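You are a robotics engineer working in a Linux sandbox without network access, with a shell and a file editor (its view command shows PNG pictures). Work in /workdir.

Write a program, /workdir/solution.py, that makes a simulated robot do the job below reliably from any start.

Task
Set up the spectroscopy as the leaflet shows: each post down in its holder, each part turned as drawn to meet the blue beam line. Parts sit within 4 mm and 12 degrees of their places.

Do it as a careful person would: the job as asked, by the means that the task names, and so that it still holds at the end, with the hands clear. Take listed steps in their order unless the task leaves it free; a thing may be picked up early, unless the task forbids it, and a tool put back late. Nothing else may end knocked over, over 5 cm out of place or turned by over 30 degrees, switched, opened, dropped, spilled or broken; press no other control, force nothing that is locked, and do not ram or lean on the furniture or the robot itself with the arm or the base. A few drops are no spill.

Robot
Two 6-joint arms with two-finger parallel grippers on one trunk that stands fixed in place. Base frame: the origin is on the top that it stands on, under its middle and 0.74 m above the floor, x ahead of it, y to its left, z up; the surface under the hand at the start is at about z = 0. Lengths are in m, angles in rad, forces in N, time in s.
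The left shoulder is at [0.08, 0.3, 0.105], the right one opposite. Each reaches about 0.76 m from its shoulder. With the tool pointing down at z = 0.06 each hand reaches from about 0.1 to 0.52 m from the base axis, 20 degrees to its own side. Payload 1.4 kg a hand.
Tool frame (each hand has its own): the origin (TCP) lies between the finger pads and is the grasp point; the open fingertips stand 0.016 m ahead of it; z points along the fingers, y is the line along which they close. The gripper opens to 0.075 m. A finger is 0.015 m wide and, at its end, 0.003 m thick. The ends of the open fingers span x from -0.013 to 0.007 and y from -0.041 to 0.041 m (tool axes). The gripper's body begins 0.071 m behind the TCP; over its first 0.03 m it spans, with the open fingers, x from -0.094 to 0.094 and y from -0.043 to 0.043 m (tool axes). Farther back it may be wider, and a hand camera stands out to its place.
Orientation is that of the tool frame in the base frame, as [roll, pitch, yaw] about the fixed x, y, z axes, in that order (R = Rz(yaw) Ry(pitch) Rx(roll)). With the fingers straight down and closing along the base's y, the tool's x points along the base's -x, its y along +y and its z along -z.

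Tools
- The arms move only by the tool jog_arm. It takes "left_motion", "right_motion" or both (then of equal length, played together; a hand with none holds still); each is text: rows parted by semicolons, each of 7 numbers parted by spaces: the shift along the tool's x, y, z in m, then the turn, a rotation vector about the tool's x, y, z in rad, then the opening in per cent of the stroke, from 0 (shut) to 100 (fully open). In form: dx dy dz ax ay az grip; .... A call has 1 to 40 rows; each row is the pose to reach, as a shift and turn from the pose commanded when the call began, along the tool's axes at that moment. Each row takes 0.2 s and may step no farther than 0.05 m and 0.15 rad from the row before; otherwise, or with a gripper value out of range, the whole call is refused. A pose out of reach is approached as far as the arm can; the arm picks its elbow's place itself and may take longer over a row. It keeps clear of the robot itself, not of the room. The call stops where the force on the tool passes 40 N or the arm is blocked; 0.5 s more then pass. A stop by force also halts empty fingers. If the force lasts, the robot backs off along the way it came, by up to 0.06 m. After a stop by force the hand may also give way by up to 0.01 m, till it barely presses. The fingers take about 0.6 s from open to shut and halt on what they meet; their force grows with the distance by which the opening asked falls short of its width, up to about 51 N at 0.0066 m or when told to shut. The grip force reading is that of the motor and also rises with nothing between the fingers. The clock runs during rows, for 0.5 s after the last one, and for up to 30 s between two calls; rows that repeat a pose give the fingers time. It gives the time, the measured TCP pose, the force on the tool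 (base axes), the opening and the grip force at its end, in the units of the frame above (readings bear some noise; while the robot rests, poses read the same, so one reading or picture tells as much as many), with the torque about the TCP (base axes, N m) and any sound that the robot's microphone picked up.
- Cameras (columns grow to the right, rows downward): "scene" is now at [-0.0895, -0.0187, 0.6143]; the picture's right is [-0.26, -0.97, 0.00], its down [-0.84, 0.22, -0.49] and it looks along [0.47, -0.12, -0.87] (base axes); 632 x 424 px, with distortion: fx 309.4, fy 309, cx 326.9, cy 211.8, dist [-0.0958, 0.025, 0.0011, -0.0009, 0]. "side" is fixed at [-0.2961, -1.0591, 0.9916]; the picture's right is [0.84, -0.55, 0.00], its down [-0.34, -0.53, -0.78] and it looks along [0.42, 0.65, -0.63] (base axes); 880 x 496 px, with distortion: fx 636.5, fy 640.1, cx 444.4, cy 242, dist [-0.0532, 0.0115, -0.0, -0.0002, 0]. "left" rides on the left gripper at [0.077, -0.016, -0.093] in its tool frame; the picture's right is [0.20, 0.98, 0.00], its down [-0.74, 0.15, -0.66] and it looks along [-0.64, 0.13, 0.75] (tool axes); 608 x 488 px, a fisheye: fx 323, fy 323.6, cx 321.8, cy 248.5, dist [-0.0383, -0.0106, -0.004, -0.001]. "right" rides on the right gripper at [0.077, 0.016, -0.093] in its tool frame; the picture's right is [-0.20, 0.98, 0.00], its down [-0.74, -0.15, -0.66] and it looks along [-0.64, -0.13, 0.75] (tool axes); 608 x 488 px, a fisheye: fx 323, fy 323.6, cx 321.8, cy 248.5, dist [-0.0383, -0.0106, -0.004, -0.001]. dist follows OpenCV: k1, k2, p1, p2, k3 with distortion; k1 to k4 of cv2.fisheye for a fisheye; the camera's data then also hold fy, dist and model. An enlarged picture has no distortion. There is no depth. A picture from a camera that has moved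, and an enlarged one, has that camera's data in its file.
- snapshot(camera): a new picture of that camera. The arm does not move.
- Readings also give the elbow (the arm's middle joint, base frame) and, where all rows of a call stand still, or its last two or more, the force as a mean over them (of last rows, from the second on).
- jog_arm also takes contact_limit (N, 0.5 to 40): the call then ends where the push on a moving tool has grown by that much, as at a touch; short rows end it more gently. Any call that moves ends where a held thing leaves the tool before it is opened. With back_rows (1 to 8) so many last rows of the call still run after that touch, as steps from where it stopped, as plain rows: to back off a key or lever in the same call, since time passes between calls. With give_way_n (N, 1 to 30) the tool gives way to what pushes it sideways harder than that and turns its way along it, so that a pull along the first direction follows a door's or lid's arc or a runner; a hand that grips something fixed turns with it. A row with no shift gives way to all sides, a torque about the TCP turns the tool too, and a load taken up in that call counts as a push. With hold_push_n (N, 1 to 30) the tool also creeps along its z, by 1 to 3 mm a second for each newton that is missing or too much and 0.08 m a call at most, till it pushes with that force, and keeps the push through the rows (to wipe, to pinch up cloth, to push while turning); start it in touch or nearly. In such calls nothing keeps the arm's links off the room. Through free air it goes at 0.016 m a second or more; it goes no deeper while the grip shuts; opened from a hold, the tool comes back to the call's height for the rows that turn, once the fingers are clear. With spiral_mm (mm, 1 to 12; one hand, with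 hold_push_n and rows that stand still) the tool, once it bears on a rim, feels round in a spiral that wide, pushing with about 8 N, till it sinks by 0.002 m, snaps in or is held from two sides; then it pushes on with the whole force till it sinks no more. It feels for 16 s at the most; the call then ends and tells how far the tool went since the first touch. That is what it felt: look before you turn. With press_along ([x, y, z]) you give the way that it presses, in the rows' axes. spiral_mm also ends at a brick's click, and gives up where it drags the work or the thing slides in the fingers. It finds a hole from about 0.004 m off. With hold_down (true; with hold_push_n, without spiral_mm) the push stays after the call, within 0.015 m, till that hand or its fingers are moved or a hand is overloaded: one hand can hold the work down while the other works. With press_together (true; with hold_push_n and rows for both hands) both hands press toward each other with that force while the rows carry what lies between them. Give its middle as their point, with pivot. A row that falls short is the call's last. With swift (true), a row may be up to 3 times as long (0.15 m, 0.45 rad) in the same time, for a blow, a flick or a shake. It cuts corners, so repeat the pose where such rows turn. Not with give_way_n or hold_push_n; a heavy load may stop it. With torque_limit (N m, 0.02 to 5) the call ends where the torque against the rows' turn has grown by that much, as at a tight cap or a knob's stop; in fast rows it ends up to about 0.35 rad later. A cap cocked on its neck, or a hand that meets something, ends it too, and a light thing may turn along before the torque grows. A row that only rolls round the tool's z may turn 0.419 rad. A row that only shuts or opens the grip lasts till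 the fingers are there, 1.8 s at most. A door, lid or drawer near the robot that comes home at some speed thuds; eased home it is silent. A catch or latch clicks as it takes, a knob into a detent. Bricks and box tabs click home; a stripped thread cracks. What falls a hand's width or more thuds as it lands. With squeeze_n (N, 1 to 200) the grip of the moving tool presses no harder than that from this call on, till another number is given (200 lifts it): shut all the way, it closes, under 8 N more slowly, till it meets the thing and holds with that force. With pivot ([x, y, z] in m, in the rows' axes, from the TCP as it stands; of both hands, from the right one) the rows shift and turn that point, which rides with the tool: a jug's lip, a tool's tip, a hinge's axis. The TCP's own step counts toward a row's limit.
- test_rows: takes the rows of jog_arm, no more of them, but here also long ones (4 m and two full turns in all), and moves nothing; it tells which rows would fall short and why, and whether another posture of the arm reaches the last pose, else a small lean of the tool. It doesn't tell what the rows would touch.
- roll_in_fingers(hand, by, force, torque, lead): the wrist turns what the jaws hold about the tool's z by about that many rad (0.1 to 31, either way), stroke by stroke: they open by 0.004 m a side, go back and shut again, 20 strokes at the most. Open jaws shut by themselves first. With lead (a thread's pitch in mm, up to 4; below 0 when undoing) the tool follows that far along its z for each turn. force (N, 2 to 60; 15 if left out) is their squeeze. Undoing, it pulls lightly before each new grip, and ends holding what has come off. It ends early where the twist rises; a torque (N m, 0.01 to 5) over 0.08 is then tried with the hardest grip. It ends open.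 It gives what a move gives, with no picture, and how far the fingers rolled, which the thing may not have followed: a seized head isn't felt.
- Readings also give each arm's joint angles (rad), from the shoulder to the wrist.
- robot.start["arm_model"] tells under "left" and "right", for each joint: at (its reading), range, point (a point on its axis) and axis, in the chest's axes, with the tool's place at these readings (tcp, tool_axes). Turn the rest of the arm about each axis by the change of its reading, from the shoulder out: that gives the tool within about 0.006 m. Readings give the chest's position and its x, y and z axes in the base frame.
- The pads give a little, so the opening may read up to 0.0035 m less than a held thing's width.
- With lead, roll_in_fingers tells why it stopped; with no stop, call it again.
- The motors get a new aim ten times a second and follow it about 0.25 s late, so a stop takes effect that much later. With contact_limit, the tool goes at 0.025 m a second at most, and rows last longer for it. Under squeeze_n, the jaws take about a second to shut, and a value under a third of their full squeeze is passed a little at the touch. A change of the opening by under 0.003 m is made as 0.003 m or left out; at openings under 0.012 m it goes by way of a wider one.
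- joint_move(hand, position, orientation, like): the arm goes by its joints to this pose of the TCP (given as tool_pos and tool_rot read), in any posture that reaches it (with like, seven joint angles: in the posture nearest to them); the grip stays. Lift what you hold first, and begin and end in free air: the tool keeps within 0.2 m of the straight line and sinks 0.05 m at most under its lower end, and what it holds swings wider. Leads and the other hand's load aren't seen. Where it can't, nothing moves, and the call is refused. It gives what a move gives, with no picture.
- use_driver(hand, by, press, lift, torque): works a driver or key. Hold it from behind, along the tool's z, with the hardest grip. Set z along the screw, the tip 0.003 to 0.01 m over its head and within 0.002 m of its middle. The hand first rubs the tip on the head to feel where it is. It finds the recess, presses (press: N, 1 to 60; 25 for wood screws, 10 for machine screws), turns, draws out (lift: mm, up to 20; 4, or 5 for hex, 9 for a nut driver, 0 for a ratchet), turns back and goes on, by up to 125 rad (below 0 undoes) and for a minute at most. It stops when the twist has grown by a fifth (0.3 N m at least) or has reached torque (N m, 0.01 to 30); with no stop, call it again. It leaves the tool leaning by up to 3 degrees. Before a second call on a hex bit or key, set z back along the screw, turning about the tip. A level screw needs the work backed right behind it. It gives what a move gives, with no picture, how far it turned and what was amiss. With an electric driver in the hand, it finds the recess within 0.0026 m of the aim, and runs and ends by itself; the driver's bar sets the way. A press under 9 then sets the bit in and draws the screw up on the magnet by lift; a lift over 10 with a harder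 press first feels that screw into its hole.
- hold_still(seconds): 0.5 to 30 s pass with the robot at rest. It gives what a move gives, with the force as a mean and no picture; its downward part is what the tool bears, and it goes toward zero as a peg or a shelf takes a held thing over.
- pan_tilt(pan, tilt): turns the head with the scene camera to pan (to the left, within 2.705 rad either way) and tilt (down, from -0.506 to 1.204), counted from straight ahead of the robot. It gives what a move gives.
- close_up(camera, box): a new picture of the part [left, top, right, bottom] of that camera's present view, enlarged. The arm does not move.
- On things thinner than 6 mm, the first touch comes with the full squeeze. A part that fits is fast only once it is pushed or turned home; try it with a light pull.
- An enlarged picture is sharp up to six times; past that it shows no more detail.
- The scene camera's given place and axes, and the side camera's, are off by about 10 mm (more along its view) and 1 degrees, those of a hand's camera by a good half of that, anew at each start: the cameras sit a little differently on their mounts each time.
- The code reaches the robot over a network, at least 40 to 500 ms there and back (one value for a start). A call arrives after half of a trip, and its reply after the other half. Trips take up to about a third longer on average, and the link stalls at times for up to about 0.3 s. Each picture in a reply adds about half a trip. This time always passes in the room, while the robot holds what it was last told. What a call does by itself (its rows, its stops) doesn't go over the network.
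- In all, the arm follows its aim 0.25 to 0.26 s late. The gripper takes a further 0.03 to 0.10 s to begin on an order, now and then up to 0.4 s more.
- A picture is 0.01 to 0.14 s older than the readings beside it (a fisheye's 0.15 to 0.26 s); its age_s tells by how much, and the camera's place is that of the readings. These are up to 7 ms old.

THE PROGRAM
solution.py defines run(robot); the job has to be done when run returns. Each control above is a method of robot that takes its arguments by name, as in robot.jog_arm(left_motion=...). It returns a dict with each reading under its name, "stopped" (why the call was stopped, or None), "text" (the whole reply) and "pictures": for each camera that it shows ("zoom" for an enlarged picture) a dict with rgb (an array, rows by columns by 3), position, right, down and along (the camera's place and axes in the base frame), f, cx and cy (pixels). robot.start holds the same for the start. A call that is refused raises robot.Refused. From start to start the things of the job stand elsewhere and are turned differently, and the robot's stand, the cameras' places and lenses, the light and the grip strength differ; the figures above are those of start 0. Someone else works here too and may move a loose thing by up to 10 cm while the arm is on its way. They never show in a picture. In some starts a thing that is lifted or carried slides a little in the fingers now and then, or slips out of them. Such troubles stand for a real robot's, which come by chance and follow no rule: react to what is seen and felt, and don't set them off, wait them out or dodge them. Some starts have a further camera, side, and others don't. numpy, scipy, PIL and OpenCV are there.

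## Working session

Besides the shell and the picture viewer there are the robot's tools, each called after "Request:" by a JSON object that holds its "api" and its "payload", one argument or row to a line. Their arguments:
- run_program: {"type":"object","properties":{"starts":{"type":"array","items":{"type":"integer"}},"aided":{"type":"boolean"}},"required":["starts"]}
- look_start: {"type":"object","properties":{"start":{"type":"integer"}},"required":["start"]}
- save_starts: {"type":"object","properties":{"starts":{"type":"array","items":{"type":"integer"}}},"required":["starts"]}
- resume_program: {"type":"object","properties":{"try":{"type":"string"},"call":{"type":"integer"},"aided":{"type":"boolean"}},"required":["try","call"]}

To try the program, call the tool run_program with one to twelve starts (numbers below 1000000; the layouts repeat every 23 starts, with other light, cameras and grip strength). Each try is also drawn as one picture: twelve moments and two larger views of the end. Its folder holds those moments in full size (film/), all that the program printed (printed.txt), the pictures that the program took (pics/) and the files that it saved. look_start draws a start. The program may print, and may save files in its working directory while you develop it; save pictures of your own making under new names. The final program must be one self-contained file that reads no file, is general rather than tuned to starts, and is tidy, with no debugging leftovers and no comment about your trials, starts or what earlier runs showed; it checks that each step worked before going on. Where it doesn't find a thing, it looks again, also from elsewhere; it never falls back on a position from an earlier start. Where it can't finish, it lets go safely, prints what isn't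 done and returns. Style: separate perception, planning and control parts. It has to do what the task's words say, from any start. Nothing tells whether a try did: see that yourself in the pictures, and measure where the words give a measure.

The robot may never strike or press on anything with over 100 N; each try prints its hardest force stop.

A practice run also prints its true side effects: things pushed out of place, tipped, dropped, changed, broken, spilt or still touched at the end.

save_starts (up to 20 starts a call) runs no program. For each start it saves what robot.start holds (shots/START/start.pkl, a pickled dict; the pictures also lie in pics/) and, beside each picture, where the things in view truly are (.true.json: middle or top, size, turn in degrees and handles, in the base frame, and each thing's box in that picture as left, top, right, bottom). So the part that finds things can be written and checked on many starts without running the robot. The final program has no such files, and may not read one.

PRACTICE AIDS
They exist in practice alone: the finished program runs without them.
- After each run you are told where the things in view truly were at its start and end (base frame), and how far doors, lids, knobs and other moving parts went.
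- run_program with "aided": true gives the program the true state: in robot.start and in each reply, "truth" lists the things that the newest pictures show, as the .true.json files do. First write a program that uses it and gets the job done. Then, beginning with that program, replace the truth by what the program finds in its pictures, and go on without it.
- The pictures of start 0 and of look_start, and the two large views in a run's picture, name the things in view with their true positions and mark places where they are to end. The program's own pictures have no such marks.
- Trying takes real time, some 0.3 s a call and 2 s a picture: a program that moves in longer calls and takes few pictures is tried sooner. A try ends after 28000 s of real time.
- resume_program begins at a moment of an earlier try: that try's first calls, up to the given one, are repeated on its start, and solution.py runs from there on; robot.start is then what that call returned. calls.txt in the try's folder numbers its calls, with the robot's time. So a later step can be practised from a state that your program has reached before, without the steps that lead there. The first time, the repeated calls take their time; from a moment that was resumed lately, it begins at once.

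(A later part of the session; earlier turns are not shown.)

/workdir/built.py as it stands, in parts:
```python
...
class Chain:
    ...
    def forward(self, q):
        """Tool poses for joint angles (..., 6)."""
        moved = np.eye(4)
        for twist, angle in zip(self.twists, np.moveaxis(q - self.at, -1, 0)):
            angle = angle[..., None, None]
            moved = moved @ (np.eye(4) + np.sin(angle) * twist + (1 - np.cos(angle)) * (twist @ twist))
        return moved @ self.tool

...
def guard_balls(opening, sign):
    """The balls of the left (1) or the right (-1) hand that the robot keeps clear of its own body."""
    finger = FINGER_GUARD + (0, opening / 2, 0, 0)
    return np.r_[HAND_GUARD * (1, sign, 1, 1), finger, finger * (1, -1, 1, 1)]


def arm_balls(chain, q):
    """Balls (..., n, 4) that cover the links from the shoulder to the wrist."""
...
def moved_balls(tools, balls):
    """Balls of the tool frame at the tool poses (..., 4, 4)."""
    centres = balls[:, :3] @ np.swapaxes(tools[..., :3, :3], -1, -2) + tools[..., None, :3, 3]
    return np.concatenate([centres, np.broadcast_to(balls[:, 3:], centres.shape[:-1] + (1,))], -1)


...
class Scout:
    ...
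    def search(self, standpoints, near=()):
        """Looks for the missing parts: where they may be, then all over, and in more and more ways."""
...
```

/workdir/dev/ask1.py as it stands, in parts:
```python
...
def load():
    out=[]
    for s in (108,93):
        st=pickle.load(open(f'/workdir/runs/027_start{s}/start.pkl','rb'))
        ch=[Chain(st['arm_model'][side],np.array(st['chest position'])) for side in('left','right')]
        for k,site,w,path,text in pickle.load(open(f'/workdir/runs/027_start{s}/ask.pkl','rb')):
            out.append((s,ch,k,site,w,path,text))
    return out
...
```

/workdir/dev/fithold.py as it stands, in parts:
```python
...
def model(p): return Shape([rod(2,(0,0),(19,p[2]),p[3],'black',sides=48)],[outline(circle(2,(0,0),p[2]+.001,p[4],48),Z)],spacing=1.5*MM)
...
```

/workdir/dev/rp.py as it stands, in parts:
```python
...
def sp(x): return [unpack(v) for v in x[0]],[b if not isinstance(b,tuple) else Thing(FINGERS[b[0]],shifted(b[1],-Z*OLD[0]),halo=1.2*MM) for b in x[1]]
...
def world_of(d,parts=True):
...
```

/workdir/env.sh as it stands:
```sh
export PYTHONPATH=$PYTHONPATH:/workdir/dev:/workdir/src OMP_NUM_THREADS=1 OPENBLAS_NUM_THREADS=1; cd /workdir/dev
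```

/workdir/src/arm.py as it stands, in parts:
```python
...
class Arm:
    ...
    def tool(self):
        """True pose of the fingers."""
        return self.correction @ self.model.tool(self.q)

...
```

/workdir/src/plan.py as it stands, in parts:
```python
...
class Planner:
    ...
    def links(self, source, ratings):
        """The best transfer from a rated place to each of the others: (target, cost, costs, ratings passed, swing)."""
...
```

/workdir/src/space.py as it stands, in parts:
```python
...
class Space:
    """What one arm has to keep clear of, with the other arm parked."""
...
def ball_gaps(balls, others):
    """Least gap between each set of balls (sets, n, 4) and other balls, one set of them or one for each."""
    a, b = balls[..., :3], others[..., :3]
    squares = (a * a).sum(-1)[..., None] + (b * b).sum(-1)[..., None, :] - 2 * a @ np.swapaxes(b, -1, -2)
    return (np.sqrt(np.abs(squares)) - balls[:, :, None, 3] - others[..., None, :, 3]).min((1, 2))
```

```bash
cd /workdir; . ./env.sh; cat ../src/calib.py | sed -n 55,110p; grep -h -A0 "calibrated" ../runs/03[01]_start*/log.txt | cut -c1-170 | head -40; ls -d ../runs/03[01]_*
```

```text
    def contrast(x):
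        pixels, outward = outline_at(x)
        return np.tanh(3 * (sample(picture, pixels + 4 * outward) - sample(picture, pixels - 4 * outward))).sum()

    x = max((np.r_[shift * MM, 0, 0, 0] for shift in np.mgrid[-12:13:2, -12:13:2, -21:22:3].reshape(3, -1).T),
            key=contrast)
    for reach in (8, 6, 4, 3, 2, 2):
        pixels, outward = outline_at(x)
        steps = np.arange(-reach - 1, reach + 1.1, 0.5)
        profile = sample(picture, pixels[:, None] + steps[:, None] * outward[:, None])
        rise = np.maximum(profile[:, 2:] - profile[:, :-2], 0)
        offset = rise ** 3 @ steps[1:-1] / ((rise ** 3).sum(1) + 1e-9)
        weight = 2 * ramp(rise.max(1), 0, 0.15) / np.hypot(1, 3 * offset / reach)
        x = least_squares(lambda v: np.r_[weight * (((outline_at(v)[0] - pixels) * outward).sum(1) - offset),
                                          v / 0.006], x, x_scale=0.01).x
    return stated @ nudge(x)


class ArmModel:
    """Where the fingers and the camera of an arm truly are, given its joint readings.

    Its errors are a pose of the foot, joint offsets and a pose of the tool."""

    SPREADS = np.r_[[0.008] * 3, [0.015] * 3, [0.03] * 6, [1.2 * MM] * 3, [0.006] * 3]

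    def __init__(self, chain, sign):
        self.chain, self.sign, self.errors, self.sightings, self.calibrated = chain, sign, np.zeros(18), [], False
        axes = np.array([(0.203 * sign, 0.979, 0), (-0.7386, 0.1535 * sign, -0.6565), (-0.6428, 0.1332 * sign, 0.7544)])
        place = np.array([77.4, -16.2 * sign, -93.6]) * MM
        self.camera = self.stated_camera = pose(place, Rotation.from_matrix(axes.T).as_matrix())

    def tool(self, q, errors=None):
        x = self.errors if errors is None else errors
        return nudge(x[:6]) @ self.chain.forward(q + x[6:12]) @ nudge(x[12:])

    def solve(self, tools):
        """Joint readings at which the fingers are at these poses, and their margin to the limits."""
        x = self.errors
        return self.chain.solve(inverse(nudge(x[:6])) @ tools @ inverse(nudge(x[12:])), x[6:12])

    def learn(self, q, camera, point):
        """Takes in the camera's true pose, as found from dots round a point."""
        self.sightings.append((q, camera, apply(inverse(camera), point)))
        q, cameras, points = (np.array(column) for column in zip(*self.sightings[-60:]))
        spread = 0.5 * MM + 0.002 * np.linalg.norm(points, axis=1, keepdims=True)

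        def misses(x):
            model = self.tool(q, x) @ self.camera
            shift = ((model - cameras)[:, :3, :3] @ points[..., None])[..., 0] + (model - cameras)[:, :3, 3]
            twist = np.cross(cameras[:, :3, :3], model[:, :3, :3], axis=1).sum(2) / 2
            return np.r_[x / self.SPREADS, np.c_[shift / spread, twist / (2 * spread)].ravel()]

        self.errors = least_squares(misses, self.errors, x_scale=self.SPREADS, loss="soft_l1", f_scale=2.5,
                                    max_nfev=10).x
[  97   70] calibrated left [  8.9   4.3  -0.8   2.3 -10.3  -4.4 -13.3   6.4  13.7  48.5   8.  -12.7  -0.7  -0.   -0.2   1.4  -2.3   0.5] [-9.8  2.1  6.6]
--
[ 127  111] calibrated right [  4.5   1.5  -3.3  -1.8 -13.6   6.3   5.2  10.3   2.   13.7  -5.9   3.   -0.5   0.3  -0.5  -0.1  -2.9  -0.2] [-2.3 -4.7  8.2]
--
[ 102   72] calibrated left [  6.4  -4.2  -2.7   4.  -20.4  -9.    5.9  13.1   8.1  26.9  38.8 -61.8  -0.3  -0.1   0.1   2.6  -1.6   2. ] [1.7 0.  1.6]
--
[ 131  116] calibrated right [-10.4  -2.3  -3.3  -2.  -16.1  -8.5   8.   12.2  -9.  -50.   -0.5  -4.6  -0.7   0.2  -0.5   0.5  -2.3  -0.4] [-3.4  6.   2.5]
--
[ 117   80] calibrated right [ -5.8   3.1  -5.1   0.2 -27.4   1.4  29.2  20.7 -14.6 -40.   77.   43.2  -0.3  -0.2  -0.2  -0.7  -4.7   1.8] [-2.6 -2.8  1.6]
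--
[ 154  130] calibrated left [ 8.6  2.5 -1.7  1.4 -9.1 -6.5 -5.3  7.7  8.4 40.5 23.3 10.4 -0.1 -0.1 -0.4  1.7 -1.5 -0.3] [-2.1  1.6  2.1]
--
[ 103   65] calibrated right [  1.5  -0.3  -2.5 -10.9 -11.9  -0.2  -6.8  10.6   3.6   4.5 -15.9 -52.1  -0.5  -0.2  -0.2  -0.7   0.8  -1.5] [ 7.9 -0.2  1.1]
--
[ 134  108] calibrated left [ 20.8  -0.1   1.3   3.1  -3.4 -11.8 -16.1   3.2  34.1  82.9   6.5  -5.3  -0.2  -0.2   0.5   2.4  -1.1   0.5] [-3.3 -0.5  6.1]
--
[ 108   65] calibrated right [ -4.6  -1.8  -4.1  -7.7 -19.2  -4.7   1.8  15.1  -5.7 -21.4  -7.  -21.   -0.2  -0.1  -0.1   0.2  -3.   -0.7] [-4.1 -6.4  0.3]
--
[ 136  107] calibrated left [ 11.8   2.6  -3.8   8.8 -19.3  -7.2 -12.2  13.4  12.6  35.4 -23.5 -22.9  -0.4  -0.1  -0.3   3.9  -3.2   1. ] [ 5.5 -4.1 -9.3]
--
[ 111   78] calibrated right [ -4.3  -1.5   0.2  -3.1  -4.   -5.2  -1.9   9.3  -3.2 -17.1 -10.4  30.2  -0.1   0.2  -0.9   1.4  -0.2   0.9] [-0.7 -4.   0.8]
--
[ 142  125] calibrated left [ -2.8   2.   -4.4   4.4 -16.3   4.   -2.3   7.9   0.3 -24.8  -9.9  28.6  -0.2  -0.1  -0.5   3.    0.3  -1. ] [ 4.3 -1.2 -2.3]
--
[  89   81] calibrated right [ -5.   -0.8  -1.1 -12.4 -17.9  -4.6   2.9  15.7   8.2 -25.7  26.1 -33.9   0.   -0.2  -0.3   0.9   0.6  -1. ] [ 9.2  3.9 -8.4]
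--
[ 119  131] calibrated left [ -9.   -0.5  -3.5  -1.6 -15.7   5.1  14.7  11.9 -12.7 -43.2   7.5  19.8  -0.4   0.1  -0.1   0.7  -1.6  -0.8] [-8.4 -0.4  6. ]
--
[ 105   72] calibrated right [ -0.2  -8.   -4.9  -4.1 -31.4  -3.1  -4.3  21.8   3.4   2.9  15.5  83.1  -0.8   0.1  -0.4  -0.4  -3.8   2.2] [ 4.  7. -3.]
--
[ 137  117] calibrated left [ -4.9  -2.   -3.7   2.  -18.4  -0.2  20.3  17.3  -9.7 -31.5  15.1  28.1  -0.5   0.   -0.1   2.1  -2.3  -1.1] [10.5 -0.7  3.9]
--
[ 120   74] calibrated left [  7.8  -2.4  -1.2   2.2 -21.2  -9.3   3.4  16.1  10.6  23.3  39.1 -61.6  -0.5   0.    0.1   2.6  -2.    1.9] [-3.9  2.7  5.7]
--
[ 149  118] calibrated right [ -8.1  -1.2  -2.6  -1.  -16.2  -5.8   9.8  13.7  -8.4 -51.3  -0.2  -5.4  -0.6   0.1  -0.4   0.6  -0.3  -0.4] [-2.3 -1.1  1.8]
--
[  96   71] calibrated right [ -9.9   2.4  -4.6   0.8 -24.6  -2.5  27.8  18.5 -13.8 -39.5  77.9  38.4  -0.7  -0.1  -0.1  -0.8  -3.5   1.5] [ 0.9 -4.4 -0.3]
--
[ 126  117] calibrated left [  7.8   0.4  -2.5   1.3 -11.5  -7.1  -2.4   9.    5.1  44.   20.8   8.6  -0.5   0.   -0.1   1.9  -0.9  -0.4] [-1.4  4.   3.9]
--
../runs/030_start113
../runs/030_start115
../runs/030_start116
../runs/030_start119
../runs/030_start130
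../runs/030_start131
../runs/030_start133
../runs/030_start140
../runs/031_start138
../runs/031_start139
../runs/031_start142
../runs/031_start148
../runs/031_start153
../runs/031_start154
../runs/031_start158
../runs/031_start159
```

```bash
cd /workdir; . ./env.sh; cat > j4e.py <<'EOF'
import glob,pickle,numpy as np,re
np.set_printoptions(precision=3,suppress=True,linewidth=200)
for d in sorted(glob.glob('/workdir/runs/0[23]*')):
    try: M=pickle.load(open(d+'/moves.pkl','rb')); w=pickle.load(open(sorted(glob.glob(d+'/world*.pkl'),key=lambda s:int(re.findall(r'world(\d+)',s)[0]))[-1],'rb'))
    except Exception: continue
    if len(M[0])!=9: continue
    for i,s in enumerate(('left','right')):
        off=w['models'][i][0][6:12]
        Q=np.array([m[5] for m in M if m[0]==s]); A=np.array([m[3][-1] for m in M if m[0]==s])
        if off[3]>.03: print(d[-13:],s[0],'off %.3f'%off[3],'max q4 %.3f'%Q[:,3].max(),'sum %.3f'%(Q[:,3].max()+off[3]),'max aim %.3f'%A[:,3].max(), 'stuck',((Q-A)[:,3][Q[:,3]>Q[:,3].max()-.02]<-.012).sum())
EOF
python j4e.py
```

```text
s/020_start13 l off 0.071 max q4 1.301 sum 1.372 max aim 1.300 stuck 0
ns/020_start4 l off 0.086 max q4 1.421 sum 1.507 max aim 1.417 stuck 0
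s/021_start21 l off 0.049 max q4 1.332 sum 1.380 max aim 1.346 stuck 1
s/022_start69 l off 0.034 max q4 1.433 sum 1.467 max aim 1.438 stuck 0
s/022_start70 l off 0.045 max q4 1.440 sum 1.484 max aim 1.444 stuck 0
s/022_start73 l off 0.086 max q4 1.418 sum 1.503 max aim 1.418 stuck 0
s/023_start72 l off 0.038 max q4 1.478 sum 1.515 max aim 1.476 stuck 0
s/023_start79 l off 0.059 max q4 1.452 sum 1.512 max aim 1.455 stuck 0
s/023_start81 l off 0.062 max q4 1.444 sum 1.506 max aim 1.444 stuck 0
s/024_start82 l off 0.059 max q4 1.301 sum 1.360 max aim 1.307 stuck 1
s/024_start83 l off 0.031 max q4 1.502 sum 1.533 max aim 1.503 stuck 0
s/024_start84 l off 0.046 max q4 1.472 sum 1.518 max aim 1.483 stuck 0
/025_start107 l off 0.047 max q4 1.502 sum 1.549 max aim 1.493 stuck 0
s/025_start93 l off 0.042 max q4 1.450 sum 1.491 max aim 1.451 stuck 0
/030_start113 l off 0.049 max q4 1.484 sum 1.533 max aim 1.476 stuck 0
/030_start116 l off 0.046 max q4 1.490 sum 1.536 max aim 1.476 stuck 0
/030_start119 l off 0.103 max q4 1.481 sum 1.583 max aim 1.476 stuck 0
/030_start130 l off 0.047 max q4 1.469 sum 1.516 max aim 1.469 stuck 0
/031_start139 l off 0.044 max q4 1.435 sum 1.479 max aim 1.438 stuck 0
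/031_start142 l off 0.110 max q4 1.483 sum 1.593 max aim 1.490 stuck 0
/031_start148 l off 0.060 max q4 1.458 sum 1.517 max aim 1.458 stuck 0
/031_start159 l off 0.047 max q4 1.479 sum 1.526 max aim 1.479 stuck 0
```

```bash
cd /workdir; . ./env.sh; F='grep -v " mv \|cand\|calshot\|dots\|registered\|holders\|refused\|^\[.*\]      "'; eval $F ../runs/031_start142/log.txt | cut -c1-150 | grep -B6 -A8 "PRINT the mirror slipped\|PRINT the cell lies"; echo; eval $F ../runs/031_start154/log.txt | cut -c1-150 | grep -B4 -A7 "PRINT the"
```

```text
(no output)
```

```bash
cd /workdir; . ./env.sh; cat > ev.sh <<'EOF'
#!/bin/bash
# ev.sh run pattern before after : events round the prints
grep -v " mv \|cand\|calshot\|dots\|registered\|holders\|refused\|\]      " /workdir/runs/$1/log.txt | cut -c1-${W:-150} | grep -B${3:-4} -A${4:-6} "PRINT.*$2"
EOF
chmod +x ev.sh; ./ev.sh 031_start142 "slipped\|cell lies" 6 8; echo; ./ev.sh 031_start154 "the " 4 7
```

```text
[ 837  796]    route 176 lack 12.7
[ 837  796] PRINT there is no free path
[ 838  796] PLAN front mirror 11.9 R w40/56/56 lean 0/0 table, R w50/66/66 lean 45/45 goal
[ 845  816]   update mirror 0.55 sight 1.00 [ 0.3  0.4 -0.1] [-0.5 -0.5  1. ] at [132.8 -27.3  21.9] v081_mirror
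[ 849  821]   update mirror 0.58 sight 1.00 [0.2 0.3 0.1] [0.1 0.1 0.2] at [133. -27.  22.] v082_mirror
[ 853  830]  closed mirror width 39.8 of 40.8 [0.8 0.5 0.6] [-0.  -0.1  0.3]
[ 856  833] PRINT the mirror slipped out of the fingers
[ 872  840] world 3 1 []
[ 873  840] PLAN front mirror 12.3 R w40/56/56 lean 0/0 table, R w50/66/66 lean 45/45 goal
[ 879  860]   update mirror 0.58 sight 1.00 [0.1 0.3 0.1] [0.4 0.3 0.3] at [136.4 -26.   22.3] v083_mirror
[ 883  866]   update mirror 0.59 sight 1.00 [ 0.1  0.1 -0. ] [0.1 0.3 0.2] at [136.5 -25.9  22.3] v084_mirror
[ 886  871]  closed mirror width 39.8 of 40.8 [-1.4  0.1  0.3] [-0.1  0.2 -0.2]
[ 890  874]   inhand 0.66 0.66 [ 0.8 -0.3 -0.1] [-0.3 -0.  -0.6] v085_held
[ 898  881]   inhand 0.67 0.67 [0.  0.1 0. ] [-0.1 -0.1  0. ] v086_held
[ 903  885]   inhand 0.64 0.64 [ 0. -0.  0.] [-0. -0.  0.] v087_held
--
[1179 1203]   inhand 0.57 0.57 [-0.   0.1  0. ] [ 0. -0.  0.] v120_held
[1187 1215]  down to -2.5 [-0.6  0.2  0.6] [-0.   0.   0.5] F [-0.6 -0.6  3.3]
[1189 1216]  down to -2.5 [-0.7  0.4  0.7] [ 0.2 -0.1  0.5] F [-0.5 -0.6  2.4]
[1193 1222]   update cell 0.53 sight 1.00 [-0.7  1.6  0. ] [-1.3 -0.1  0.4] at [ 219.3 -128.4   12.7] v121_cell
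[1193 1222] PLAN cell 3.1 L w25/41/41 lean 1/0 goal
[1201 1236]   update cell 0.48 sight 0.90 [57.9 24.1 -0. ] [ 1.2  0.4 21.3] at [ 277.1 -104.2   12.7] v122_cell
[1201 1236] PRINT the cell lies differently than planned for
[1201 1236] PLAN cell 3.1 L w25/41/41 lean 1/0 goal
[1208 1247]   update cell 0.47 sight 1.00 [0. 0. 0.] [ 0.1 -0.4 -0.2] at [ 277.1 -104.2   12.7] v123_cell
[1211 1252]   update cell 0.53 sight 1.00 [ 0.   0.  -0.1] [-0.1 -0.2 -0.1] at [ 277.1 -104.2   12.6] v124_cell
[1219 1268]  closed cell width 25.0 of 25.4 [0.5 0.5 0.7] [0.1 0.1 0.1]
[1223 1271]   inhand 0.53 0.53 [ 1.  -0.  -0.8] [ 0.   0.7 -0. ] v125_held
[1234 1281]   inhand 0.41 0.41 [ 1.2 -0.   1.9] [ 0.  -1.3  0. ] v126_held
[1234 1281]   update cradle 0.46 sight 0.52 [ 0.5 -0.  -0.1] [-0.1 -0.1  0.4] at [410.6 260.4  61.2] v127_cradle
[1238 1284]   inhand 0.43 0.43 [-0.  -0.  -0.1] [0.  0.  0.1] v128_held

[ 263  245]  down to -2.5 [-0.9 -1.8  1. ] [-0.4  0.1  0.2] F [0.3 0.4 0.2]
[ 268  251]   update mirror 0.39 sight 0.97 [-0.1  0.1  0.1] [-0.2 -0.2  0. ] at [393.7  59.8  74.3] v012_mirror
[ 269  251] PLAN cradle 3.3 L w36/52/52 lean 15/15 goal
[ 278  263]   update cradle 0.40 sight 0.93 [ 48.2 -71.2 -22. ] [ 67.1 -45.9 -13. ] at [240.6 458.4  13.6] v013_cradle
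[ 278  263] PRINT the cradle lies differently than planned for
[ 279  263] PLAN cradle 13.2 L w15/31/23 lean 33/45 goal
[ 286  275]   update cradle 0.45 sight 1.00 [0. 0. 0.] [0.4 0.  0.1] at [240.6 458.5  13.7] v014_cradle
[ 289  281]   update cradle 0.45 sight 0.97 [-0.  0.  0.] [0.1 0.  0.1] at [240.6 458.5  13.7] v015_cradle
[ 293  287]  closed cradle width 15.4 of 15.8 [0.2 0.3 1. ] [-0.2 -0.1  0.1]
[ 297  290]   inhand 0.43 0.43 [-0.2  0.2 -0.3] [0.  0.2 0.1] v016_held
[ 306  300]   inhand 0.52 0.52 [-0.2 -0.2 -0.2] [ 0.1 -0.1  0.4] v017_held
[ 310  304]   inhand 0.48 0.48 [-0.   0.1  0.1] [-0.1 -0.2 -0.1] v018_held
--
[ 880  987]  down to -2.5 [-0.4 -0.3 -0.9] [ 0.   0.1 -0.4] F [ 0.1 -0.9  1.5]
[ 885  992]   update iris 0.64 sight 0.81 [ 0.   0.  -0.3] [ 0.2  0.2 -0.3] at [233.4 213.2  75.9] v084_iris
[ 885  992] PLAN waveplate 17.1 L w12/20/28 lean 30/30 goal
[ 891 1003]   update waveplate 0.55 sight 0.96 [0. 0. 0.] [-0.2  0.2 -0. ] at [144.  355.7  48. ] v085_waveplate
[ 892 1003] PRINT the arm would come too near the robot at the waveplate
[ 892 1003] PLAN waveplate 19.0 L w12/20/28 lean 0/0 goal
[ 892 1003] PLAN collimator 6.2 L w11/27/27 lean 15/15 goal
[ 900 1016]   update collimator 0.52 sight 0.86 [ 0.1 -0.3  0.1] [-0.   0.1  0.1] at [459.1 515.1  46. ] v086_collimator
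[ 904 1021]   update collimator 0.55 sight 0.90 [ 0.  -0.2  0.2] [0.1 0.2 0.2] at [459.1 514.9  46.2] v087_collimator
[ 908 1027]  closed collimator width 11.3 of 11.8 [ 0.4 -0.8  1.2] [ 0.2 -0.4  0.2]
[ 912 1030]   inhand 0.44 0.44 [-0.1 -0.3  0.2] [ 0.5 -0.1 -0.1] v088_held
[ 923 1043]   inhand 0.17 0.68 SLID [2.8 0.5 6. ] [-0.7  6.3  0.6] v089_held
--
[1057 1192]   update jacket 0.67 sight 0.89 [ 0.7 -0.1  0.4] [-0.3 -2.7 -0.1] at [305.   64.6 103.3] v105_jacket
[1057 1192] PLAN waveplate 18.0 L w12/20/28 lean 0/0 goal
[1064 1204]   update waveplate 0.56 sight 0.98 [0. 0. 0.] [ 0.4  0.3 -0.1] at [144.  355.7  48. ] v106_waveplate
[1065 1204]    route 50 lack 2.8
[1078 1230] PRINT the hand was held up on its way to the waveplate
[1078 1230] PLAN waveplate 23.2 L w12/20/28 lean 0/0 goal
[1082 1233]   update waveplate 0.00 sight 0.98 [0. 0. 0.] [ 0. -0.  0.] at [144.  355.7  48. ] v107_waveplate
[1082 1233] PRINT the waveplate is not where it was
[1110 1266] world 3 1 []
[1112 1266] PLAN waveplate 22.3 L w42/58/50 lean 14/75 H7, L~ w42/58/58 lean 15/15 goal
[1117 1276]   update waveplate 0.39 sight 0.99 [-0.   0.5 -1. ] [ 0.5 -0.3 -0.9] at [206.  389.7   6.5] v108_waveplate
[1121 1281]   update waveplate 0.38 sight 0.98 [ 0.1  0.2 -0.2] [ 0.4  0.1 -0.2] at [206.1 389.9   6.3] v109_waveplate
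[1125 1287]  closed waveplate width 41.0 of 42.0 [-0.5  0.1 -0.5] [ 0.1  0.2 -0.3]
[1129 1290]   inhand 0.37 0.52 SLID [ 0.1 -1.   0.3] [ 1.2  0.2 -2.1] v110_held
[1130 1290]    route 16 lack 2.5
```

```bash
cd /workdir; . ./env.sh; grep -A14 "v106_wave" ../runs/031_start154/log.txt | cut -c1-250; grep -B12 -A6 "PRINT the hand was held" ../runs/031_start153/log.txt | cut -c1-200; ./ev.sh 031_start158 "the " 6 7
```

```text
[1064 1204]   update waveplate 0.56 sight 0.98 [0. 0. 0.] [ 0.4  0.3 -0.1] at [144.  355.7  48. ] v106_waveplate
[1065 1204]    route 50 lack 2.8
[1068 1212]    mv l 30 d 340.9 err [-0.4  0.6 -4.5] [-0.3  0.8  0.4] F [-1.1 -2.3 -1.6] w 20.2   
[1071 1219]    mv l 30 d 252.2 err [-2.6 -1.1 -0.8] [-0.3 -0.   0.1] F [-0.8  1.6 -1.1] w 20.2   
[1073 1223]    mv l 17 d 135.1 err [-27.5   6.9  14.1] [3.  6.4 0.4] F [-3.2  0.9 10.2] w 20.5   
[1076 1226]    mv l 14 d 31.7 err [-27.2   5.3  11.9] [2.6 6.9 0.6] F [-4.8  0.7 21.1] w 20.6   
[1078 1230]    mv l 14 d 28.1 err [30.1 -0.1 -6.1] [-1.2 -7.6 -0.6] F [ 1.6 -0.2  3.7] w 20.2   
[1078 1230] PRINT the hand was held up on its way to the waveplate
[1078 1230] PLAN waveplate 23.2 L w12/20/28 lean 0/0 goal
[1080 1233]    mv l 9 d 20.4 err [-3.9 -5.1 -5.4] [-1.8  1.6  0.1] F [-0.8 -0.1  0. ] w 20.2   
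[1082 1233]   update waveplate 0.00 sight 0.98 [0. 0. 0.] [ 0. -0.  0.] at [144.  355.7  48. ] v107_waveplate
[1082 1233] PRINT the waveplate is not where it was
[1084 1239]    mv l 19 d 351.2 err [-4.6  0.7  0.9] [-0.  -0.6  0.3] F [ 0.6 -0.3  2.4] w 20.2   
[1098 1239]   cand waveplate 0 0.18 0.15 w1.0 [194.3 350.4  47.9]
[1098 1239]   cand waveplate 0 0.17 0.13 w0.8 [ 555.8 -474.2   48. ]
[1167 1361]    mv l 30 d 472.0 err [-2.3  0.3  0.5] [-0.1  0.2  0. ] F [4.7 1.5 1.6] w 27.4   
[1167 1362]    mv l 1 d 0.0 err [-2.1 -1.2 -0.1] [-0.2  0.3 -0.1] F [-2.6 -1.1 -0.2] w 27.4   
[1168 1362]   registered [ 0.   1.2 -0.7] 1
[1168 1362]   update collimator 0.59 sight 0.98 [0. 0. 0.] [ 0.1 -0.1  0.1] at [631.  358.8  45.9] v117_collimator
[1170 1366]    mv l 11 d 37.1 err [ 1.   1.8 -1.4] [0.1 0.1 0.3] F [-0.3 -1.1  0.3] w 27.4   
[1172 1368]    mv l 8 d 2.5 err [ 0.5 -0.1 -0.5] [-0.1 -0.3 -0.2] F [ 0.  -1.7 -1.3] w 27.4   
[1173 1368]   registered [ 0.1 -0.6 -1. ] 1
[1173 1368]   update collimator 0.59 sight 0.95 [0. 0. 0.] [ 0.1 -0.3 -0. ] at [631.  358.8  45.9] v118_collimator
[1175 1372]    mv l 14 d 36.1 err [ 0.1 -2.1 -2.6] [-0.3  0.6 -0. ] F [5.9 2.  0.8] w 27.4   
[1176 1375]    mv l 8 d 3.3 err [-1.5  1.2 -0. ] [0.2 0.  0.1] F [-2.7 -1.8 -0.7] w 27.4   
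[1178 1377]    mv l 9 d 1.9 err [2.2 1.6 7.2] [ 0.4 -0.9  0.2] F [-0.1 -0.3 -0.3] w 27.4   
[1179 1380]    mv l 11 d 23.0 err [ 0.8 -1.3  2.6] [ 0.2 -0.1  0. ] F [3.5 2.4 0.6] w 27.4   
[1179 1380] PRINT the hand was held up on its way to the collimator
[1179 1380] PLAN collimator 10.6 L w34/50/50 lean 45/45 H8, L~ w34/50/50 lean 0/0 goal
[1180 1382]    mv l 2 d 0.0 err [-0.3  1.2 -0.2] [-0.  -0.   0.1] F [1.7 0.9 1.2] w 50.4   
[1184 1389]    mv l 29 d 47.7 err [-1.5  1.4 -2.6] [-0.1  0.4  0.1] F [-2.2  0.6 -0.7] w 50.4   
[1185 1389]   registered [-1.2 -1.5 -2.7] 1
[1185 1389]   update collimator 0.64 sight 1.00 [0. 0. 0.] [-0.2 -0.  -0.1] at [631.  358.8  45.9] v119_collimator
[1187 1392]    mv l 9 d 14.2 err [ 0.3 -0.6  1.4] [ 0.1 -0.2 -0.1] F [-2.   0.5 -1.5] w 50.4   
[  91   70]     res [0.5 0.4 0.8 0.1 0.8 0.6]
[ 123  114] calibrated left [ -5.6   6.8  -5.   10.1  -4.9  10.1 -11.    1.7  -7.4 -20.7 -55.9  28.5  -0.1  -0.2  -0.6   3.7  -0.9  -0.8] [ 9.3 -2.5 -
[ 123  114]     res [0.7 1.1 1.1 0.4 0.6 0.1]
[ 128  114] world 3 1 []
[ 129  114] PLAN end mirror 11.7 L w44/60/60 lean 60/30 H0, L~ w50/66/66 lean 15/15 goal
[ 140  129]   update mirror 0.02 sight 0.96 [-4.6 -2.6 -4. ] [ 0.1  0.2 -0. ] at [462.7 479.3  49.5] v001_mirror
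[ 140  129] PRINT the mirror is not where it was
[ 164  140] world 3 1 []
[ 164  140] PLAN end mirror 11.9 L w44/60/60 lean 45/45 H0, L~ w50/66/66 lean 15/15 goal
[ 172  162]   update mirror 0.48 sight 0.98 [ 2.1  0.2 -1.6] [0.2 0.7 0.1] at [443.4 420.5  52. ] v002_mirror
[ 173  162]    route 17 lack 2.1
[ 180  175]   update mirror 0.44 sight 0.95 [ 0.9  0.4 -1.2] [-0.1  0.2  0.1] at [444.3 420.9  50.8] v003_mirror
[ 186  181]  closed mirror width 43.7 of 44.0 [ 0.5 -0.1  0.5] [-0.2 -0.2  0.1]
[ 192  184]   inhand 0.43 0.43 [-0.1 -0.1  0.6] [-0.1  0.6 -0. ] v004_held
```

```bash
cd /workdir; . ./env.sh; grep calibrated ../runs/031_start154/log.txt | cut -c1-170; cat > /tmp/n4.py <<'EOF'
from t8 import *
np.set_printoptions(precision=2,suppress=True,linewidth=200)
d='/workdir/runs/031_start154'; arms,W=world_of(d)
M=pickle.load(open(d+'/moves.pkl','rb'))
k0=[k for k,m in enumerate(M) if abs(m[7][2]-21.1)<.06][0]
for k in range(k0-2,k0+3):
    side,start,lead,path,leads,q,held,F,w=M[k]; a=arms[side=='right']; sp=Space(W,a,arms[side=='left'])
    print(k,'q',q,'err',((q-path[-1])*1e3).round(),F)
    for nm,Q in (('path',path[::max(1,len(path)//6)]),('aim',path[-1:]),('q',q[None])):
        g=guard_balls(w,a.model.sign); links=arm_balls(a.chain,Q)
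        for T,t in ((a.chain.forward(Q),'nom'),(a.model.tool(Q),'true')):
            G=moved_balls(T,g)
            print('   ',nm,t,'foot',(ball_gaps(G,sp.own_foot)*1e3).round(),'upper',(ball_gaps(G,links[:,:8])*1e3).round(), (T[-1,:3,3]*1e3).round(),T[-1,:3,0])
EOF
python /tmp/n4.py; grep -n "" ../runs/031_start154/calls.txt | sed -n '1,3p'; cat pc.py
```

```text
[ 108   71] calibrated right [ -4.1  -3.8  -0.5  -5.4  -7.9  -5.6  -2.2  10.6  -4.8 -17.4 -12.6  33.4  -0.5   0.1  -0.6   0.3  -0.6   1.1] [-0.4 -2.1 -5. ]
[ 136  113] calibrated left [ -1.8   1.9  -4.6   4.  -18.7   2.1   1.4  10.7  -0.3 -25.6 -11.4  29.5  -0.4   0.1  -0.1   2.3  -2.1  -1.2] [-8.2 -4.1  0. ]
396 q [-0.22 -0.48  1.9   1.48  1.58 -1.24] err [ -2. -10.   7.   3.  -5.   1.] [-0.8  1.6 -1.1]
    path nom foot [347. 343. 325. 290. 246. 185.] upper [189. 201. 202. 190. 178. 160.] [257. 393. 245.] [-0.51  0.86 -0.1 ]
    path true foot [349. 344. 327. 291. 245. 185.] upper [186. 198. 199. 187. 174. 158.] [256. 393. 246.] [-0.52  0.84 -0.13]
    aim nom foot [131.] upper [124.] [224. 381. 199.] [-0.51  0.85 -0.06]
    aim true foot [132.] upper [123.] [224. 381. 199.] [-0.53  0.84 -0.09]
    q nom foot [129.] upper [121.] [221. 380. 198.] [-0.52  0.85 -0.07]
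    q true foot [129.] upper [121.] [222. 380. 198.] [-0.54  0.84 -0.1 ]
397 q [-0.18 -0.64  2.36  1.55  1.66 -1.19] err [ -3.  -6. -25. 132.  70.  10.] [-3.2  0.9 10.2]
    path nom foot [118.  91.  64.  39.  20.  18.  18.  18.  18.] upper [112.  86.  60.  35.  16.  15.  15.  15.  15.] [143. 359.  93.] [-0.52  0.85  0.03]
    path true foot [118.  91.  65.  39.  20.  17.  17.  17.  17.] upper [111.  87.  61.  35.  16.  14.  14.  14.  14.] [144. 358.  91.] [-0.55  0.84  0.  ]
    aim nom foot [18.] upper [15.] [143. 359.  93.] [-0.52  0.85  0.03]
    aim true foot [17.] upper [14.] [144. 358.  91.] [-0.55  0.84  0.  ]
    q nom foot [2.] upper [-2.] [115. 365. 108.] [-0.52  0.85  0.13]
    q true foot [2.] upper [-1.] [116. 365. 104.] [-0.55  0.83  0.11]
398 q [-0.17 -0.63  2.37  1.55  1.65 -1.18] err [  3.   4. -20. 127.  63.  20.] [-4.8  0.7 21.1]
    path nom foot [ 3.  8. 14. 18. 18. 18. 18.] upper [-1.  4. 10. 15. 15. 15. 15.] [143. 359.  93.] [-0.52  0.85  0.03]
    path true foot [ 4.  9. 15. 17. 17. 17. 17.] upper [-0.  5. 11. 14. 14. 14. 14.] [144. 358.  91.] [-0.55  0.84  0.  ]
    aim nom foot [18.] upper [15.] [143. 359.  93.] [-0.52  0.85  0.03]
    aim true foot [17.] upper [14.] [144. 358.  91.] [-0.55  0.84  0.  ]
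    q nom foot [1.] upper [-3.] [116. 364. 105.] [-0.52  0.84  0.13]
    q true foot [1.] upper [-2.] [116. 364. 102.] [-0.55  0.83  0.11]
399 q [-0.17 -0.61  2.3   1.38  1.61 -1.19] err [ -14.   -7.   12. -134.  -42.  -23.] [ 1.6 -0.2  3.7]
    path nom foot [17. 13. 17. 27. 27. 27. 27.] upper [14.  9. 13. 22. 22. 22. 22.] [140. 367. 120.] [-0.53  0.84  0.09]
    path true foot [17. 13. 17. 27. 27. 27. 27.] upper [14.  9. 13. 23. 23. 23. 23.] [141. 366. 118.] [-0.56  0.83  0.07]
    aim nom foot [27.] upper [22.] [140. 367. 120.] [-0.53  0.84  0.09]
    aim true foot [27.] upper [23.] [141. 366. 118.] [-0.56  0.83  0.07]
    q nom foot [47.] upper [43.] [170. 367. 114.] [-0.53  0.85  0.  ]
    q true foot [47.] upper [42.] [171. 367. 113.] [-0.55  0.83 -0.03]
400 q [-0.15 -0.6   2.23  1.48  1.56 -1.18] err [ -0.  10.  14.   9. -27.   2.] [-0.8 -0.1  0. ]
    path nom foot [49. 48. 48. 48. 48. 48. 48. 48. 48.] upper [44. 44. 44. 44. 44. 44. 44. 44. 44.] [166. 360. 133.] [-0.52  0.85 -0.01]
    path true foot [48. 49. 49. 49. 49. 49. 49. 49. 49.] upper [43. 44. 44. 44. 44. 44. 44. 44. 44.] [166. 360. 131.] [-0.55  0.84 -0.04]
    aim nom foot [48.] upper [44.] [166. 360. 133.] [-0.52  0.85 -0.01]
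    aim true foot [49.] upper [44.] [166. 360. 131.] [-0.55  0.84 -0.04]
    q nom foot [41.] upper [37.] [162. 355. 127.] [-0.52  0.85 -0.02]
    q true foot [42.] upper [37.] [163. 355. 126.] [-0.55  0.84 -0.05]
1:1 5.0 s jog_arm
2:2 10.0 s jog_arm
3:3 11.3 s pan_tilt
"""python pc.py run t0 t1 [crop]: the hand pictures that a run took between two robot times"""
import cv2,numpy as np,glob,sys
d='/workdir/runs/'+sys.argv[1]; calls=[l.split() for l in open(d+'/calls.txt') if 'snapshot' in l or 'close_up' in l]
fs=sorted(glob.glob(d+'/pics/*.png'),key=lambda f:int(f.split('/')[-1].split('_')[0])); fs=fs[len(fs)-len(calls):]
S=[(c,f) for c,f in zip(calls,fs) if float(sys.argv[2])<=float(c[1])<=float(sys.argv[3]) and ('left' in f or 'right' in f)][:8]; print([(c[0],c[1],f.split('/')[-1]) for c,f in S])
h=int(sys.argv[4]) if len(sys.argv)>4 else 120
ims=[cv2.resize(cv2.imread(f)[max(0,184-h):184+h,max(0,320-h):320+h],(360,360),interpolation=cv2.INTER_CUBIC) for c,f in S]; n=min(4,len(ims)); ims+=[ims[0]*0]*(-len(ims)%n)
cv2.imwrite('/workdir/pics/a.png',np.vstack([np.hstack(ims[k:k+n]) for k in range(0,len(ims),n)]))
```

```bash
cd /workdir; . ./env.sh; sed -n 1,160p ../src/parts.py
```

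```text
from shape import *
#--
# ======================================================================
# The kit: shapes in mm, with the origin under the middle, z up and the front toward +y
# ======================================================================

SIGNS = (-1, 1)


def post(length):
    return rod(2, (0, 0), (0, length), 6.35, "steel", (0.8, 0))


def square(half_x, half_y, z):
    return [(-half_x, -half_y, z), (half_x, -half_y, z), (half_x, half_y, z), (-half_x, half_y, z)]


def mirror_shape():
    pieces = [post(53), block((-22, 22), (-6.9, 6.9), (53, 69.2), "red", 2),
              block((5.8, 22), (-6.9, 6.9), (53, 97), "red", 2),
              block((-20.4, 20.4), (11.5, 20.4), (54.6, 95.4), "red", 2),
              rod(1, (0, 75), (20.4, 24.4), 14.1, "black")]
    for s in SIGNS:
        pieces += [rod(1, (14 * s, 75 + 14 * s), (-20.5, 11.5), 2.8, "steel", sides=16),
                   rod(1, (14 * s, 75 + 14 * s), (-30.3, -20.5), 7.2, "steel", sides=16)]
    return Shape(pieces, [outline(circle(1, (0, 75), 24.4, 11.5), Y)])


def cube_table_shape():
    wall = [(x, s * y, z) for s in SIGNS for x, y, z in
            ((16, 14, 65), (16, 14, 70), (15, 15, 65), (15, 15, 70), (10.4, 10.4, 65), (10.4, 10.4, 68.8),
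             (11.4, 11.4, 70))]
    floor = [corner for z in (55.4, 65) for corner in square(16, 14, z) + square(14, 16, z)]
    walls = [solid(np.round(np.array(wall) @ turn(Z * k * np.pi / 2), 6), "purple") for k in range(4)]
    return Shape([post(55.4), solid(floor, "purple")] + walls)


def detector_shape():
    return Shape([post(56.7), block((-18, 18), (-10.8, 10.8), (56.7, 93.8), "green", 1),
                  rod(2, (0, 0), (93.8, 105), 5, "steel", sides=16), rod(1, (0, 75), (10.8, 16.2), 12.2, "steel")],
                 [outline(circle(1, (0, 75), 16.2, 5), Y)])


def collimator_shape():
    return Shape([post(58), block((-17, 17), (-5.9, 5.9), (58, 92), "blue", 1.1),
                  rod(1, (0, 75), (-14, 15.9), 6.1, "steel", sides=16),
                  rod(1, (0, 75), (-24.2, -14), 4.6, "green", sides=16)])


def waveplate_shape():
    return Shape([post(52), block((-8, 8), (-6, 6), (52, 55), "black"), rod(1, (0, 75), (-6, 6), 21, "gold", sides=32),
                  rod(1, (0, 75), (-7.5, 7.5), 18.25, "gold")],
                 [outline(circle(1, (0, 75), 7.5 * s, 9), s * Y) for s in SIGNS])


def iris_shape():
    return Shape([post(56.8), block((-7, 7), (-5, 5), (56.8, 60), "black"),
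                  rod(1, (0, 75.2), (-5, 5), 17, "black", sides=32), rod(2, (0, 0), (91, 101), 2, "steel", sides=16)],
                 [outline(circle(1, (0, 75.2), 5 * s, 11), s * Y) for s in SIGNS])


def vees(xs, floor, paint):
    """The four wedges on which the cell lies."""
    return [solid([(s * x, t * y, floor + z) for x in xs for y, z in ((4.4, 0), (14.3, 10.1), (18.5, 5.9), (12.6, 0))],
                  paint) for s in SIGNS for t in SIGNS]


def cradle_shape():
    ends = [block(sorted((40 * s, 43 * s)), (-18, 18), (60.5, 70.9), "steel") for s in SIGNS]
    return Shape([post(55.9), block((-43, 43), (-18, 18), (55.9, 60.5), "steel")] + ends
                 + vees((27.2, 38.1), 60.5, "steel"))


def jacket_shape():
    walls = [block((-26.5, 26.5), sorted((17.5 * s, 13.4 * s)), (0, 31.5), "orange") for s in SIGNS]
    return Shape([block((-26.5, 26.5), (-17.5, 17.5), (27.2, 31.5), "orange")] + walls,
                 [outline(square(21.5, 13.2, 31.5), Z)])


def cell_shape():
    bands = [rod(0, (0, 12.7), sorted((18.2 * s, 24 * s)), 12.8, "gold") for s in SIGNS]
    return Shape([rod(0, (0, 12.7), (-37.5, 37.5), 12.65, "glass")] + bands)


def cube_shape():
    line = [(9.4 * s + 0.6 * t, -9.4 * s + 0.6 * t, z) for s in SIGNS for t in SIGNS for z in (19.9, 20.2)]
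    return Shape([block((-10, 10), (-10, 10), (0, 20), "glass"), solid(line, "black")], spacing=1.2 * MM)


class Kind:
    """A kind of part. Each grip is (point between the pads, closing axis, width, cost)."""

    def __init__(self, name, shape, paint, fold, grips, squeeze=200, has_post=True, stands=True, rests=None):
        self.name, self.shape, self.paint, self.fold = name, shape, paint, fold
        self.squeeze, self.has_post, self.stands = squeeze, has_post, stands
        self.grips = [(np.array(point) * MM, axis, width * MM, cost) for point, axis, width, cost in grips]
        self.symmetries = [pose(rotation=turn(Z * k * 2 * np.pi / fold)) for k in range(fold)]
        self.usual_rests = rests or [np.eye(3)]
        self.other_rests = []
        for rest in shape.resting_turns() if name != "cell" else [turn(Y * np.pi / 2)]:
            if all(rest[2] @ (other @ twin[:3, :3])[2] < 0.97
                   for other in self.usual_rests + self.other_rests for twin in self.symmetries):
                self.other_rests.append(rest)


def mirror_grips():
    return ([((17, -4.95, 92), Y, 50.7, 0.5), ((-17, -4.95, 58), Y, 50.7, 1.0), ((15, 6.75, 65), Y, 27.3, 0.8),
             ((-14, 15.95, 89), Y, 8.9, 1.5), ((0, 0, 64), X, 44, 0.2), ((0, 17, 88), X, 40.8, 0),
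             ((0, 16, 75), X, 40.8, 0.2), ((17.5, 0, 75), Z, 44, 0.8)]
            + [((x, 17, 75), Z, 40.8, 0.8) for x in (-14, 0, 14)])


def make_kinds():
    by_post, by_post_end = ([((0, 0, z), spin @ X, 12.7, cost) for spin in spins(12, np.pi)]
                            for z, cost in ((43, 2.5), (20, 4)))
    cell_grips = [((x, 0, 12.7), spin @ Y, 25.4, abs(x) / 10) for x in (0, -21, 21)
                  for spin in (turn(X * roll) for roll in np.arange(-4, 5) * np.pi / 12)]
    cradle_grips = ([((x, 0, 58), turn(X * roll) @ Y, 36, 6 * abs(roll) + abs(x) / 12)
                     for x, roll in ((0, 0), (0, -0.25), (0, 0.25), (-16, 0), (16, 0))]
                    + [((35.1 * s, 12 * t, 72), X, 15.8, 3) for s in SIGNS for t in SIGNS])
    cube_grips = ([((0, 0, 15.5), axis, 20, 0) for axis in (X, Y)] + [((0, 0, 10), Z, 20, 2)]
                  + [(4.5 * s * np.cross(Z, axis) + Z * z, axis, 20, 1) for axis in (X, Y) for s in SIGNS
                     for z in (5.5, 14.5)])
    jacket_grips = [((0, 0, 24), Y, 35, 0), ((0, 0, 27), X, 53, 1.5), ((0, 0, 8), Y, 35, 2)] + [
        (point, axis, width, 1.5) for s in SIGNS for point, axis, width in
        (((17 * s, 0, 24), Y, 35), ((0, 15.4 * s, 24), X, 53), ((0, 15.4 * s, 8), X, 53))]
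    kinds = [
        Kind("mirror", mirror_shape(), "red", 1, mirror_grips() + by_post, stands=False,
             rests=[turn(-Y * np.pi / 2), np.eye(3), turn(-X * np.pi / 2)]),
        Kind("cradle", cradle_shape(), None, 2, cradle_grips + by_post + by_post_end),
        Kind("cube table", cube_table_shape(), "purple", 4,
             [((0, 0, 62), axis, 32, 0) for axis in (X, Y)] + by_post + by_post_end),
        Kind("detector", detector_shape(), "green", 1,
             [((0, 0, 82), X, 36, 0), ((0, 0, 72), X, 36, 0.2), ((0, 2.7, 81), Y, 27, 1.5)]
             + [((13 * s, 0, 89), Y, 21.6, 1.2) for s in SIGNS] + by_post),
        Kind("iris", iris_shape(), "black", 2,
             [((0, 0, 87), Y, 10, 0), ((0, 0, 75), X, 34, 0.8)]
             + [((10 * s, 0, 82), Y, 10, 0.5) for s in SIGNS] + by_post),
        Kind("waveplate", waveplate_shape(), "gold", 2,
             [((0, 0, 87), Y, 15, 0), ((0, 0, 75), X, 42, 0.8)]
             + [((10 * s, 0, 83), Y, 15, 0.5) for s in SIGNS] + by_post),
        Kind("collimator", collimator_shape(), "blue", 1,
             [((0, 0, 80), X, 34, 0)] + [((13 * s, 0, 86), Y, 11.8, 0.8) for s in SIGNS] + by_post),
        Kind("cube", cube_shape(), None, 2, cube_grips, 15, has_post=False),
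        Kind("cell", cell_shape(), "gold", 2, cell_grips, 12, has_post=False),
        Kind("jacket", jacket_shape(), "orange", 2, jacket_grips, 20, has_post=False)]
    return {kind.name: kind for kind in kinds}


KINDS = make_kinds()
# The turns of the cube about its middle that put its line on each diagonal of each face.
CUBE_TURNS = [turned_about(np.eye(4), 10 * MM * Z, turn(face * np.pi / 2) @ turn(Z * diagonal * np.pi / 2))
              for face in (0 * X, X, -X, Y, -Y, 2 * X) for diagonal in (0, 1)]

# The breadboard, with x to the right and y to the top of the leaflet's view from above.
BOARD_TOP, HOLDER_TOP, HOLDER_FLOOR = 20.7 * MM, 55.7 * MM, 25.7 * MM
DOTS = np.array([(x, y, 21) for x in np.arange(-137.5, 140, 25) for y in np.arange(-100, 101, 25)]) * MM

# The leaflet's steps in order, four to a picture. Each has a kind of part; either its holder, or its height on
# the parts that bear it; and the turn in degrees that takes the kind's front (+y) to where it is drawn.
```

```bash
cd /workdir; . ./env.sh; grep -H " mv " ../runs/0{24,25,30,31}_*/log.txt | grep -v '!!' | python -c "
import sys,re,numpy as np
R=[]
for l in sys.stdin:
    m=re.search(r'runs/(\S+)/log.txt:\[\s*(\d+).*mv (.) (\d+) d ([\d.]+) err \[(.*?)\] \[(.*?)\] F \[(.*?)\]',l)
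    e=np.array(m[6].split(),float); R.append((np.linalg.norm(e),float(m[5]),m[1],m[2],e,m[7],m[8]))
L=[r for r in R if r[1]>35]; E=np.array([r[0] for r in L]); print(len(E),np.percentile(E,[50,90,99,99.5,99.9]))
for r in sorted(L,key=lambda r:-r[0])[:40]: print(round(r[0]),*r[1:])
"
```

```text
4737 [ 2.1977261   5.21286867 10.58480492 14.63898964 24.11493113]
91 76.2 024_start85 884 [ 78.1 -18.9 -43.2]  -6.5 -18.5  -1.4 0.7 1.  1. 
47 117.4 024_start87 1160 [ 25.6   6.6 -38.3]  7.  -5.1  0.7 -0.2 -0.6 -1.4
37 43.9 024_start87 1155 [ -7.4  -6.1 -36. ]  2.   3.7 -0.9 -4.1 -1.1 13.7
32 135.1 031_start154 1073 [-27.5   6.9  14.1] 3.  6.4 0.4 -3.2  0.9 10.2
28 367.6 031_start142 660 [25.8 -1.8 10.1] -0. -6. -0. -6.5  0.6 -6.1
23 40.7 024_start85 872 [-17.7   8.5  11.6]  2.8  4.9 -0.1 -1.6  1.2  6.1
22 406.3 031_start142 841 [ 0.8 -6.6 20.9] 3.6 4.3 0.5 0.8 0.  1.7
21 151.8 024_start87 1287 [  2.4   8.6 -19.2]  3.  -1.3 -0.2 -0.2  1.2 -2.2
21 38.5 031_start142 486 [-19.6   7.5  -1.4]  2.2  4.9 -0.1  2.1 -1.9  2.1
20 743.0 024_start87 1284 [  0.6   4.9 -19.3]  3.3 -1.2 -0.3  1.2 -0.4  0.2
19 601.0 024_start84 440 [ -6.  -12.  -13.5]  3.1 -0.2 -0.9 0.  0.  0.3
19 40.8 024_start87 571 [ 7.5 -2.4 17.1] -1.5 -3.9 -0.2 -2.3  1.4  6.2
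19 705.6 025_start110 977 [  3.3   8.2 -16.6]  2.8 -0.8  0.  -0.1  2.1 -1.3
18 135.1 031_start142 757 [13.7 -9.8  5.2] -2.5 -3.2 -0.  -3.7  1.5 -4.6
17 122.9 031_start142 679 [-14.3   5.    8.1]  1.6  4.7 -0.1 -0.2  0.1 -2. 
17 359.1 024_start83 1214 [13.7 -4.7  8.9] -0.7 -2.6 -0.4 -3.9 -1.9 -4.6
17 39.4 031_start142 475 [14.5 -8.2  3.2] -2.  -3.8  0.  -0.2  0.3 -1.5
16 603.2 025_start107 1108 [ -2.9  -8.3 -13.9]  2.6  1.8 -0.5  0.6 -0.7 -0.4
16 713.0 031_start154 507 [ -0.5   7.5 -14.1]  2.  -1.1 -0.3 -1.6  2.2 -1.3
16 690.5 030_start133 857 [  0.4   5.7 -14.9]  3.1 -0.8  0.  -1.8  0.8 -0.6
16 46.5 025_start110 980 [  2.9   6.7 -13.7]  2.4 -0.7 -0.1 -0.1 -1.8 -0.8
15 37.2 030_start119 1041 [-6.1  0.3 14.1] -0.5 -0.1  0.3 0.3 0.4 3.2
15 83.8 031_start154 509 [  1.2   5.6 -14.1]  1.8 -1.3 -0.3  0.8 -1.8 -1.9
15 573.5 024_start86 971 [ -1.1  -8.4 -12. ] -2.6 -1.5 -0.9 -1.6 -0.8 -1.4
15 96.9 031_start142 512 [14.4 -1.5  2. ] -0.3 -3.6  0.3  1.   0.1 -1.4
14 264.0 024_start83 539 [10.4  0.   9.9] -0.2 -2.2  0.4  0.8 -0.4 -0.7
14 40.0 030_start133 860 [  0.4   6.6 -12.5]  2.7 -0.5 -0.1  0.  -1.5 -0.8
14 707.4 024_start85 495 [ -3.8   5.6 -12.2]  2.3 -1.  -0.4 -2.3  3.7 -2.1
14 711.4 030_start131 568 [ -3.6   6.5 -11.6]  2.1 -0.6 -0.2 -1.5  2.3 -1.8
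13 535.9 025_start107 1127 [ 7.4 -6.1 -9.4] -2.8 -1.7  0.6  0.8  1.5 -1.4
13 392.2 024_start83 498 [ -0.1  -1.4 -13.1]  0.4  2.3 -0.4 -0.6  0.5 -4.4
13 38.6 024_start84 479 [ 2.3  0.3 12.8]  1.9 -0.9 -0.6 -0.3  2.4  0.7
13 518.9 025_start103 533 [  5.9   4.7 -10.4]  2.9 -2.  -0.8  0.3 -0.7 -1.6
13 38.8 025_start103 568 [ 1.1 -5.  11.6] -2.8 -0.3  0.2  0.4 -1.3  0.5
12 417.8 031_start159 832 [ -5.2   4.7 -10.1] 3.5 1.  0.3 -1.5  2.2 -0.5
12 38.7 031_start138 547 [ 5.5 -4.5  9.9] -1.9 -1.9  0.2 -0.4 -1.2 -0.2
11 128.2 030_start113 1130 [  4. -10.  -4.] -2.9 -0.8  0.1 -0.3 -0.4 -1.9
11 703.1 025_start108 777 [ -3.    4.1 -10.3]  1.8 -0.6 -0.4 -0.5 -0.9 -0.4
11 37.9 031_start158 1146 [ 2.9  2.2 10.8]  1.8 -1.3  0.1 0.8 1.9 0.9
11 83.7 030_start131 570 [ 1.   5.4 -9.9]  1.4 -1.1 -0.3 -0.7  0.2 -1.3
```

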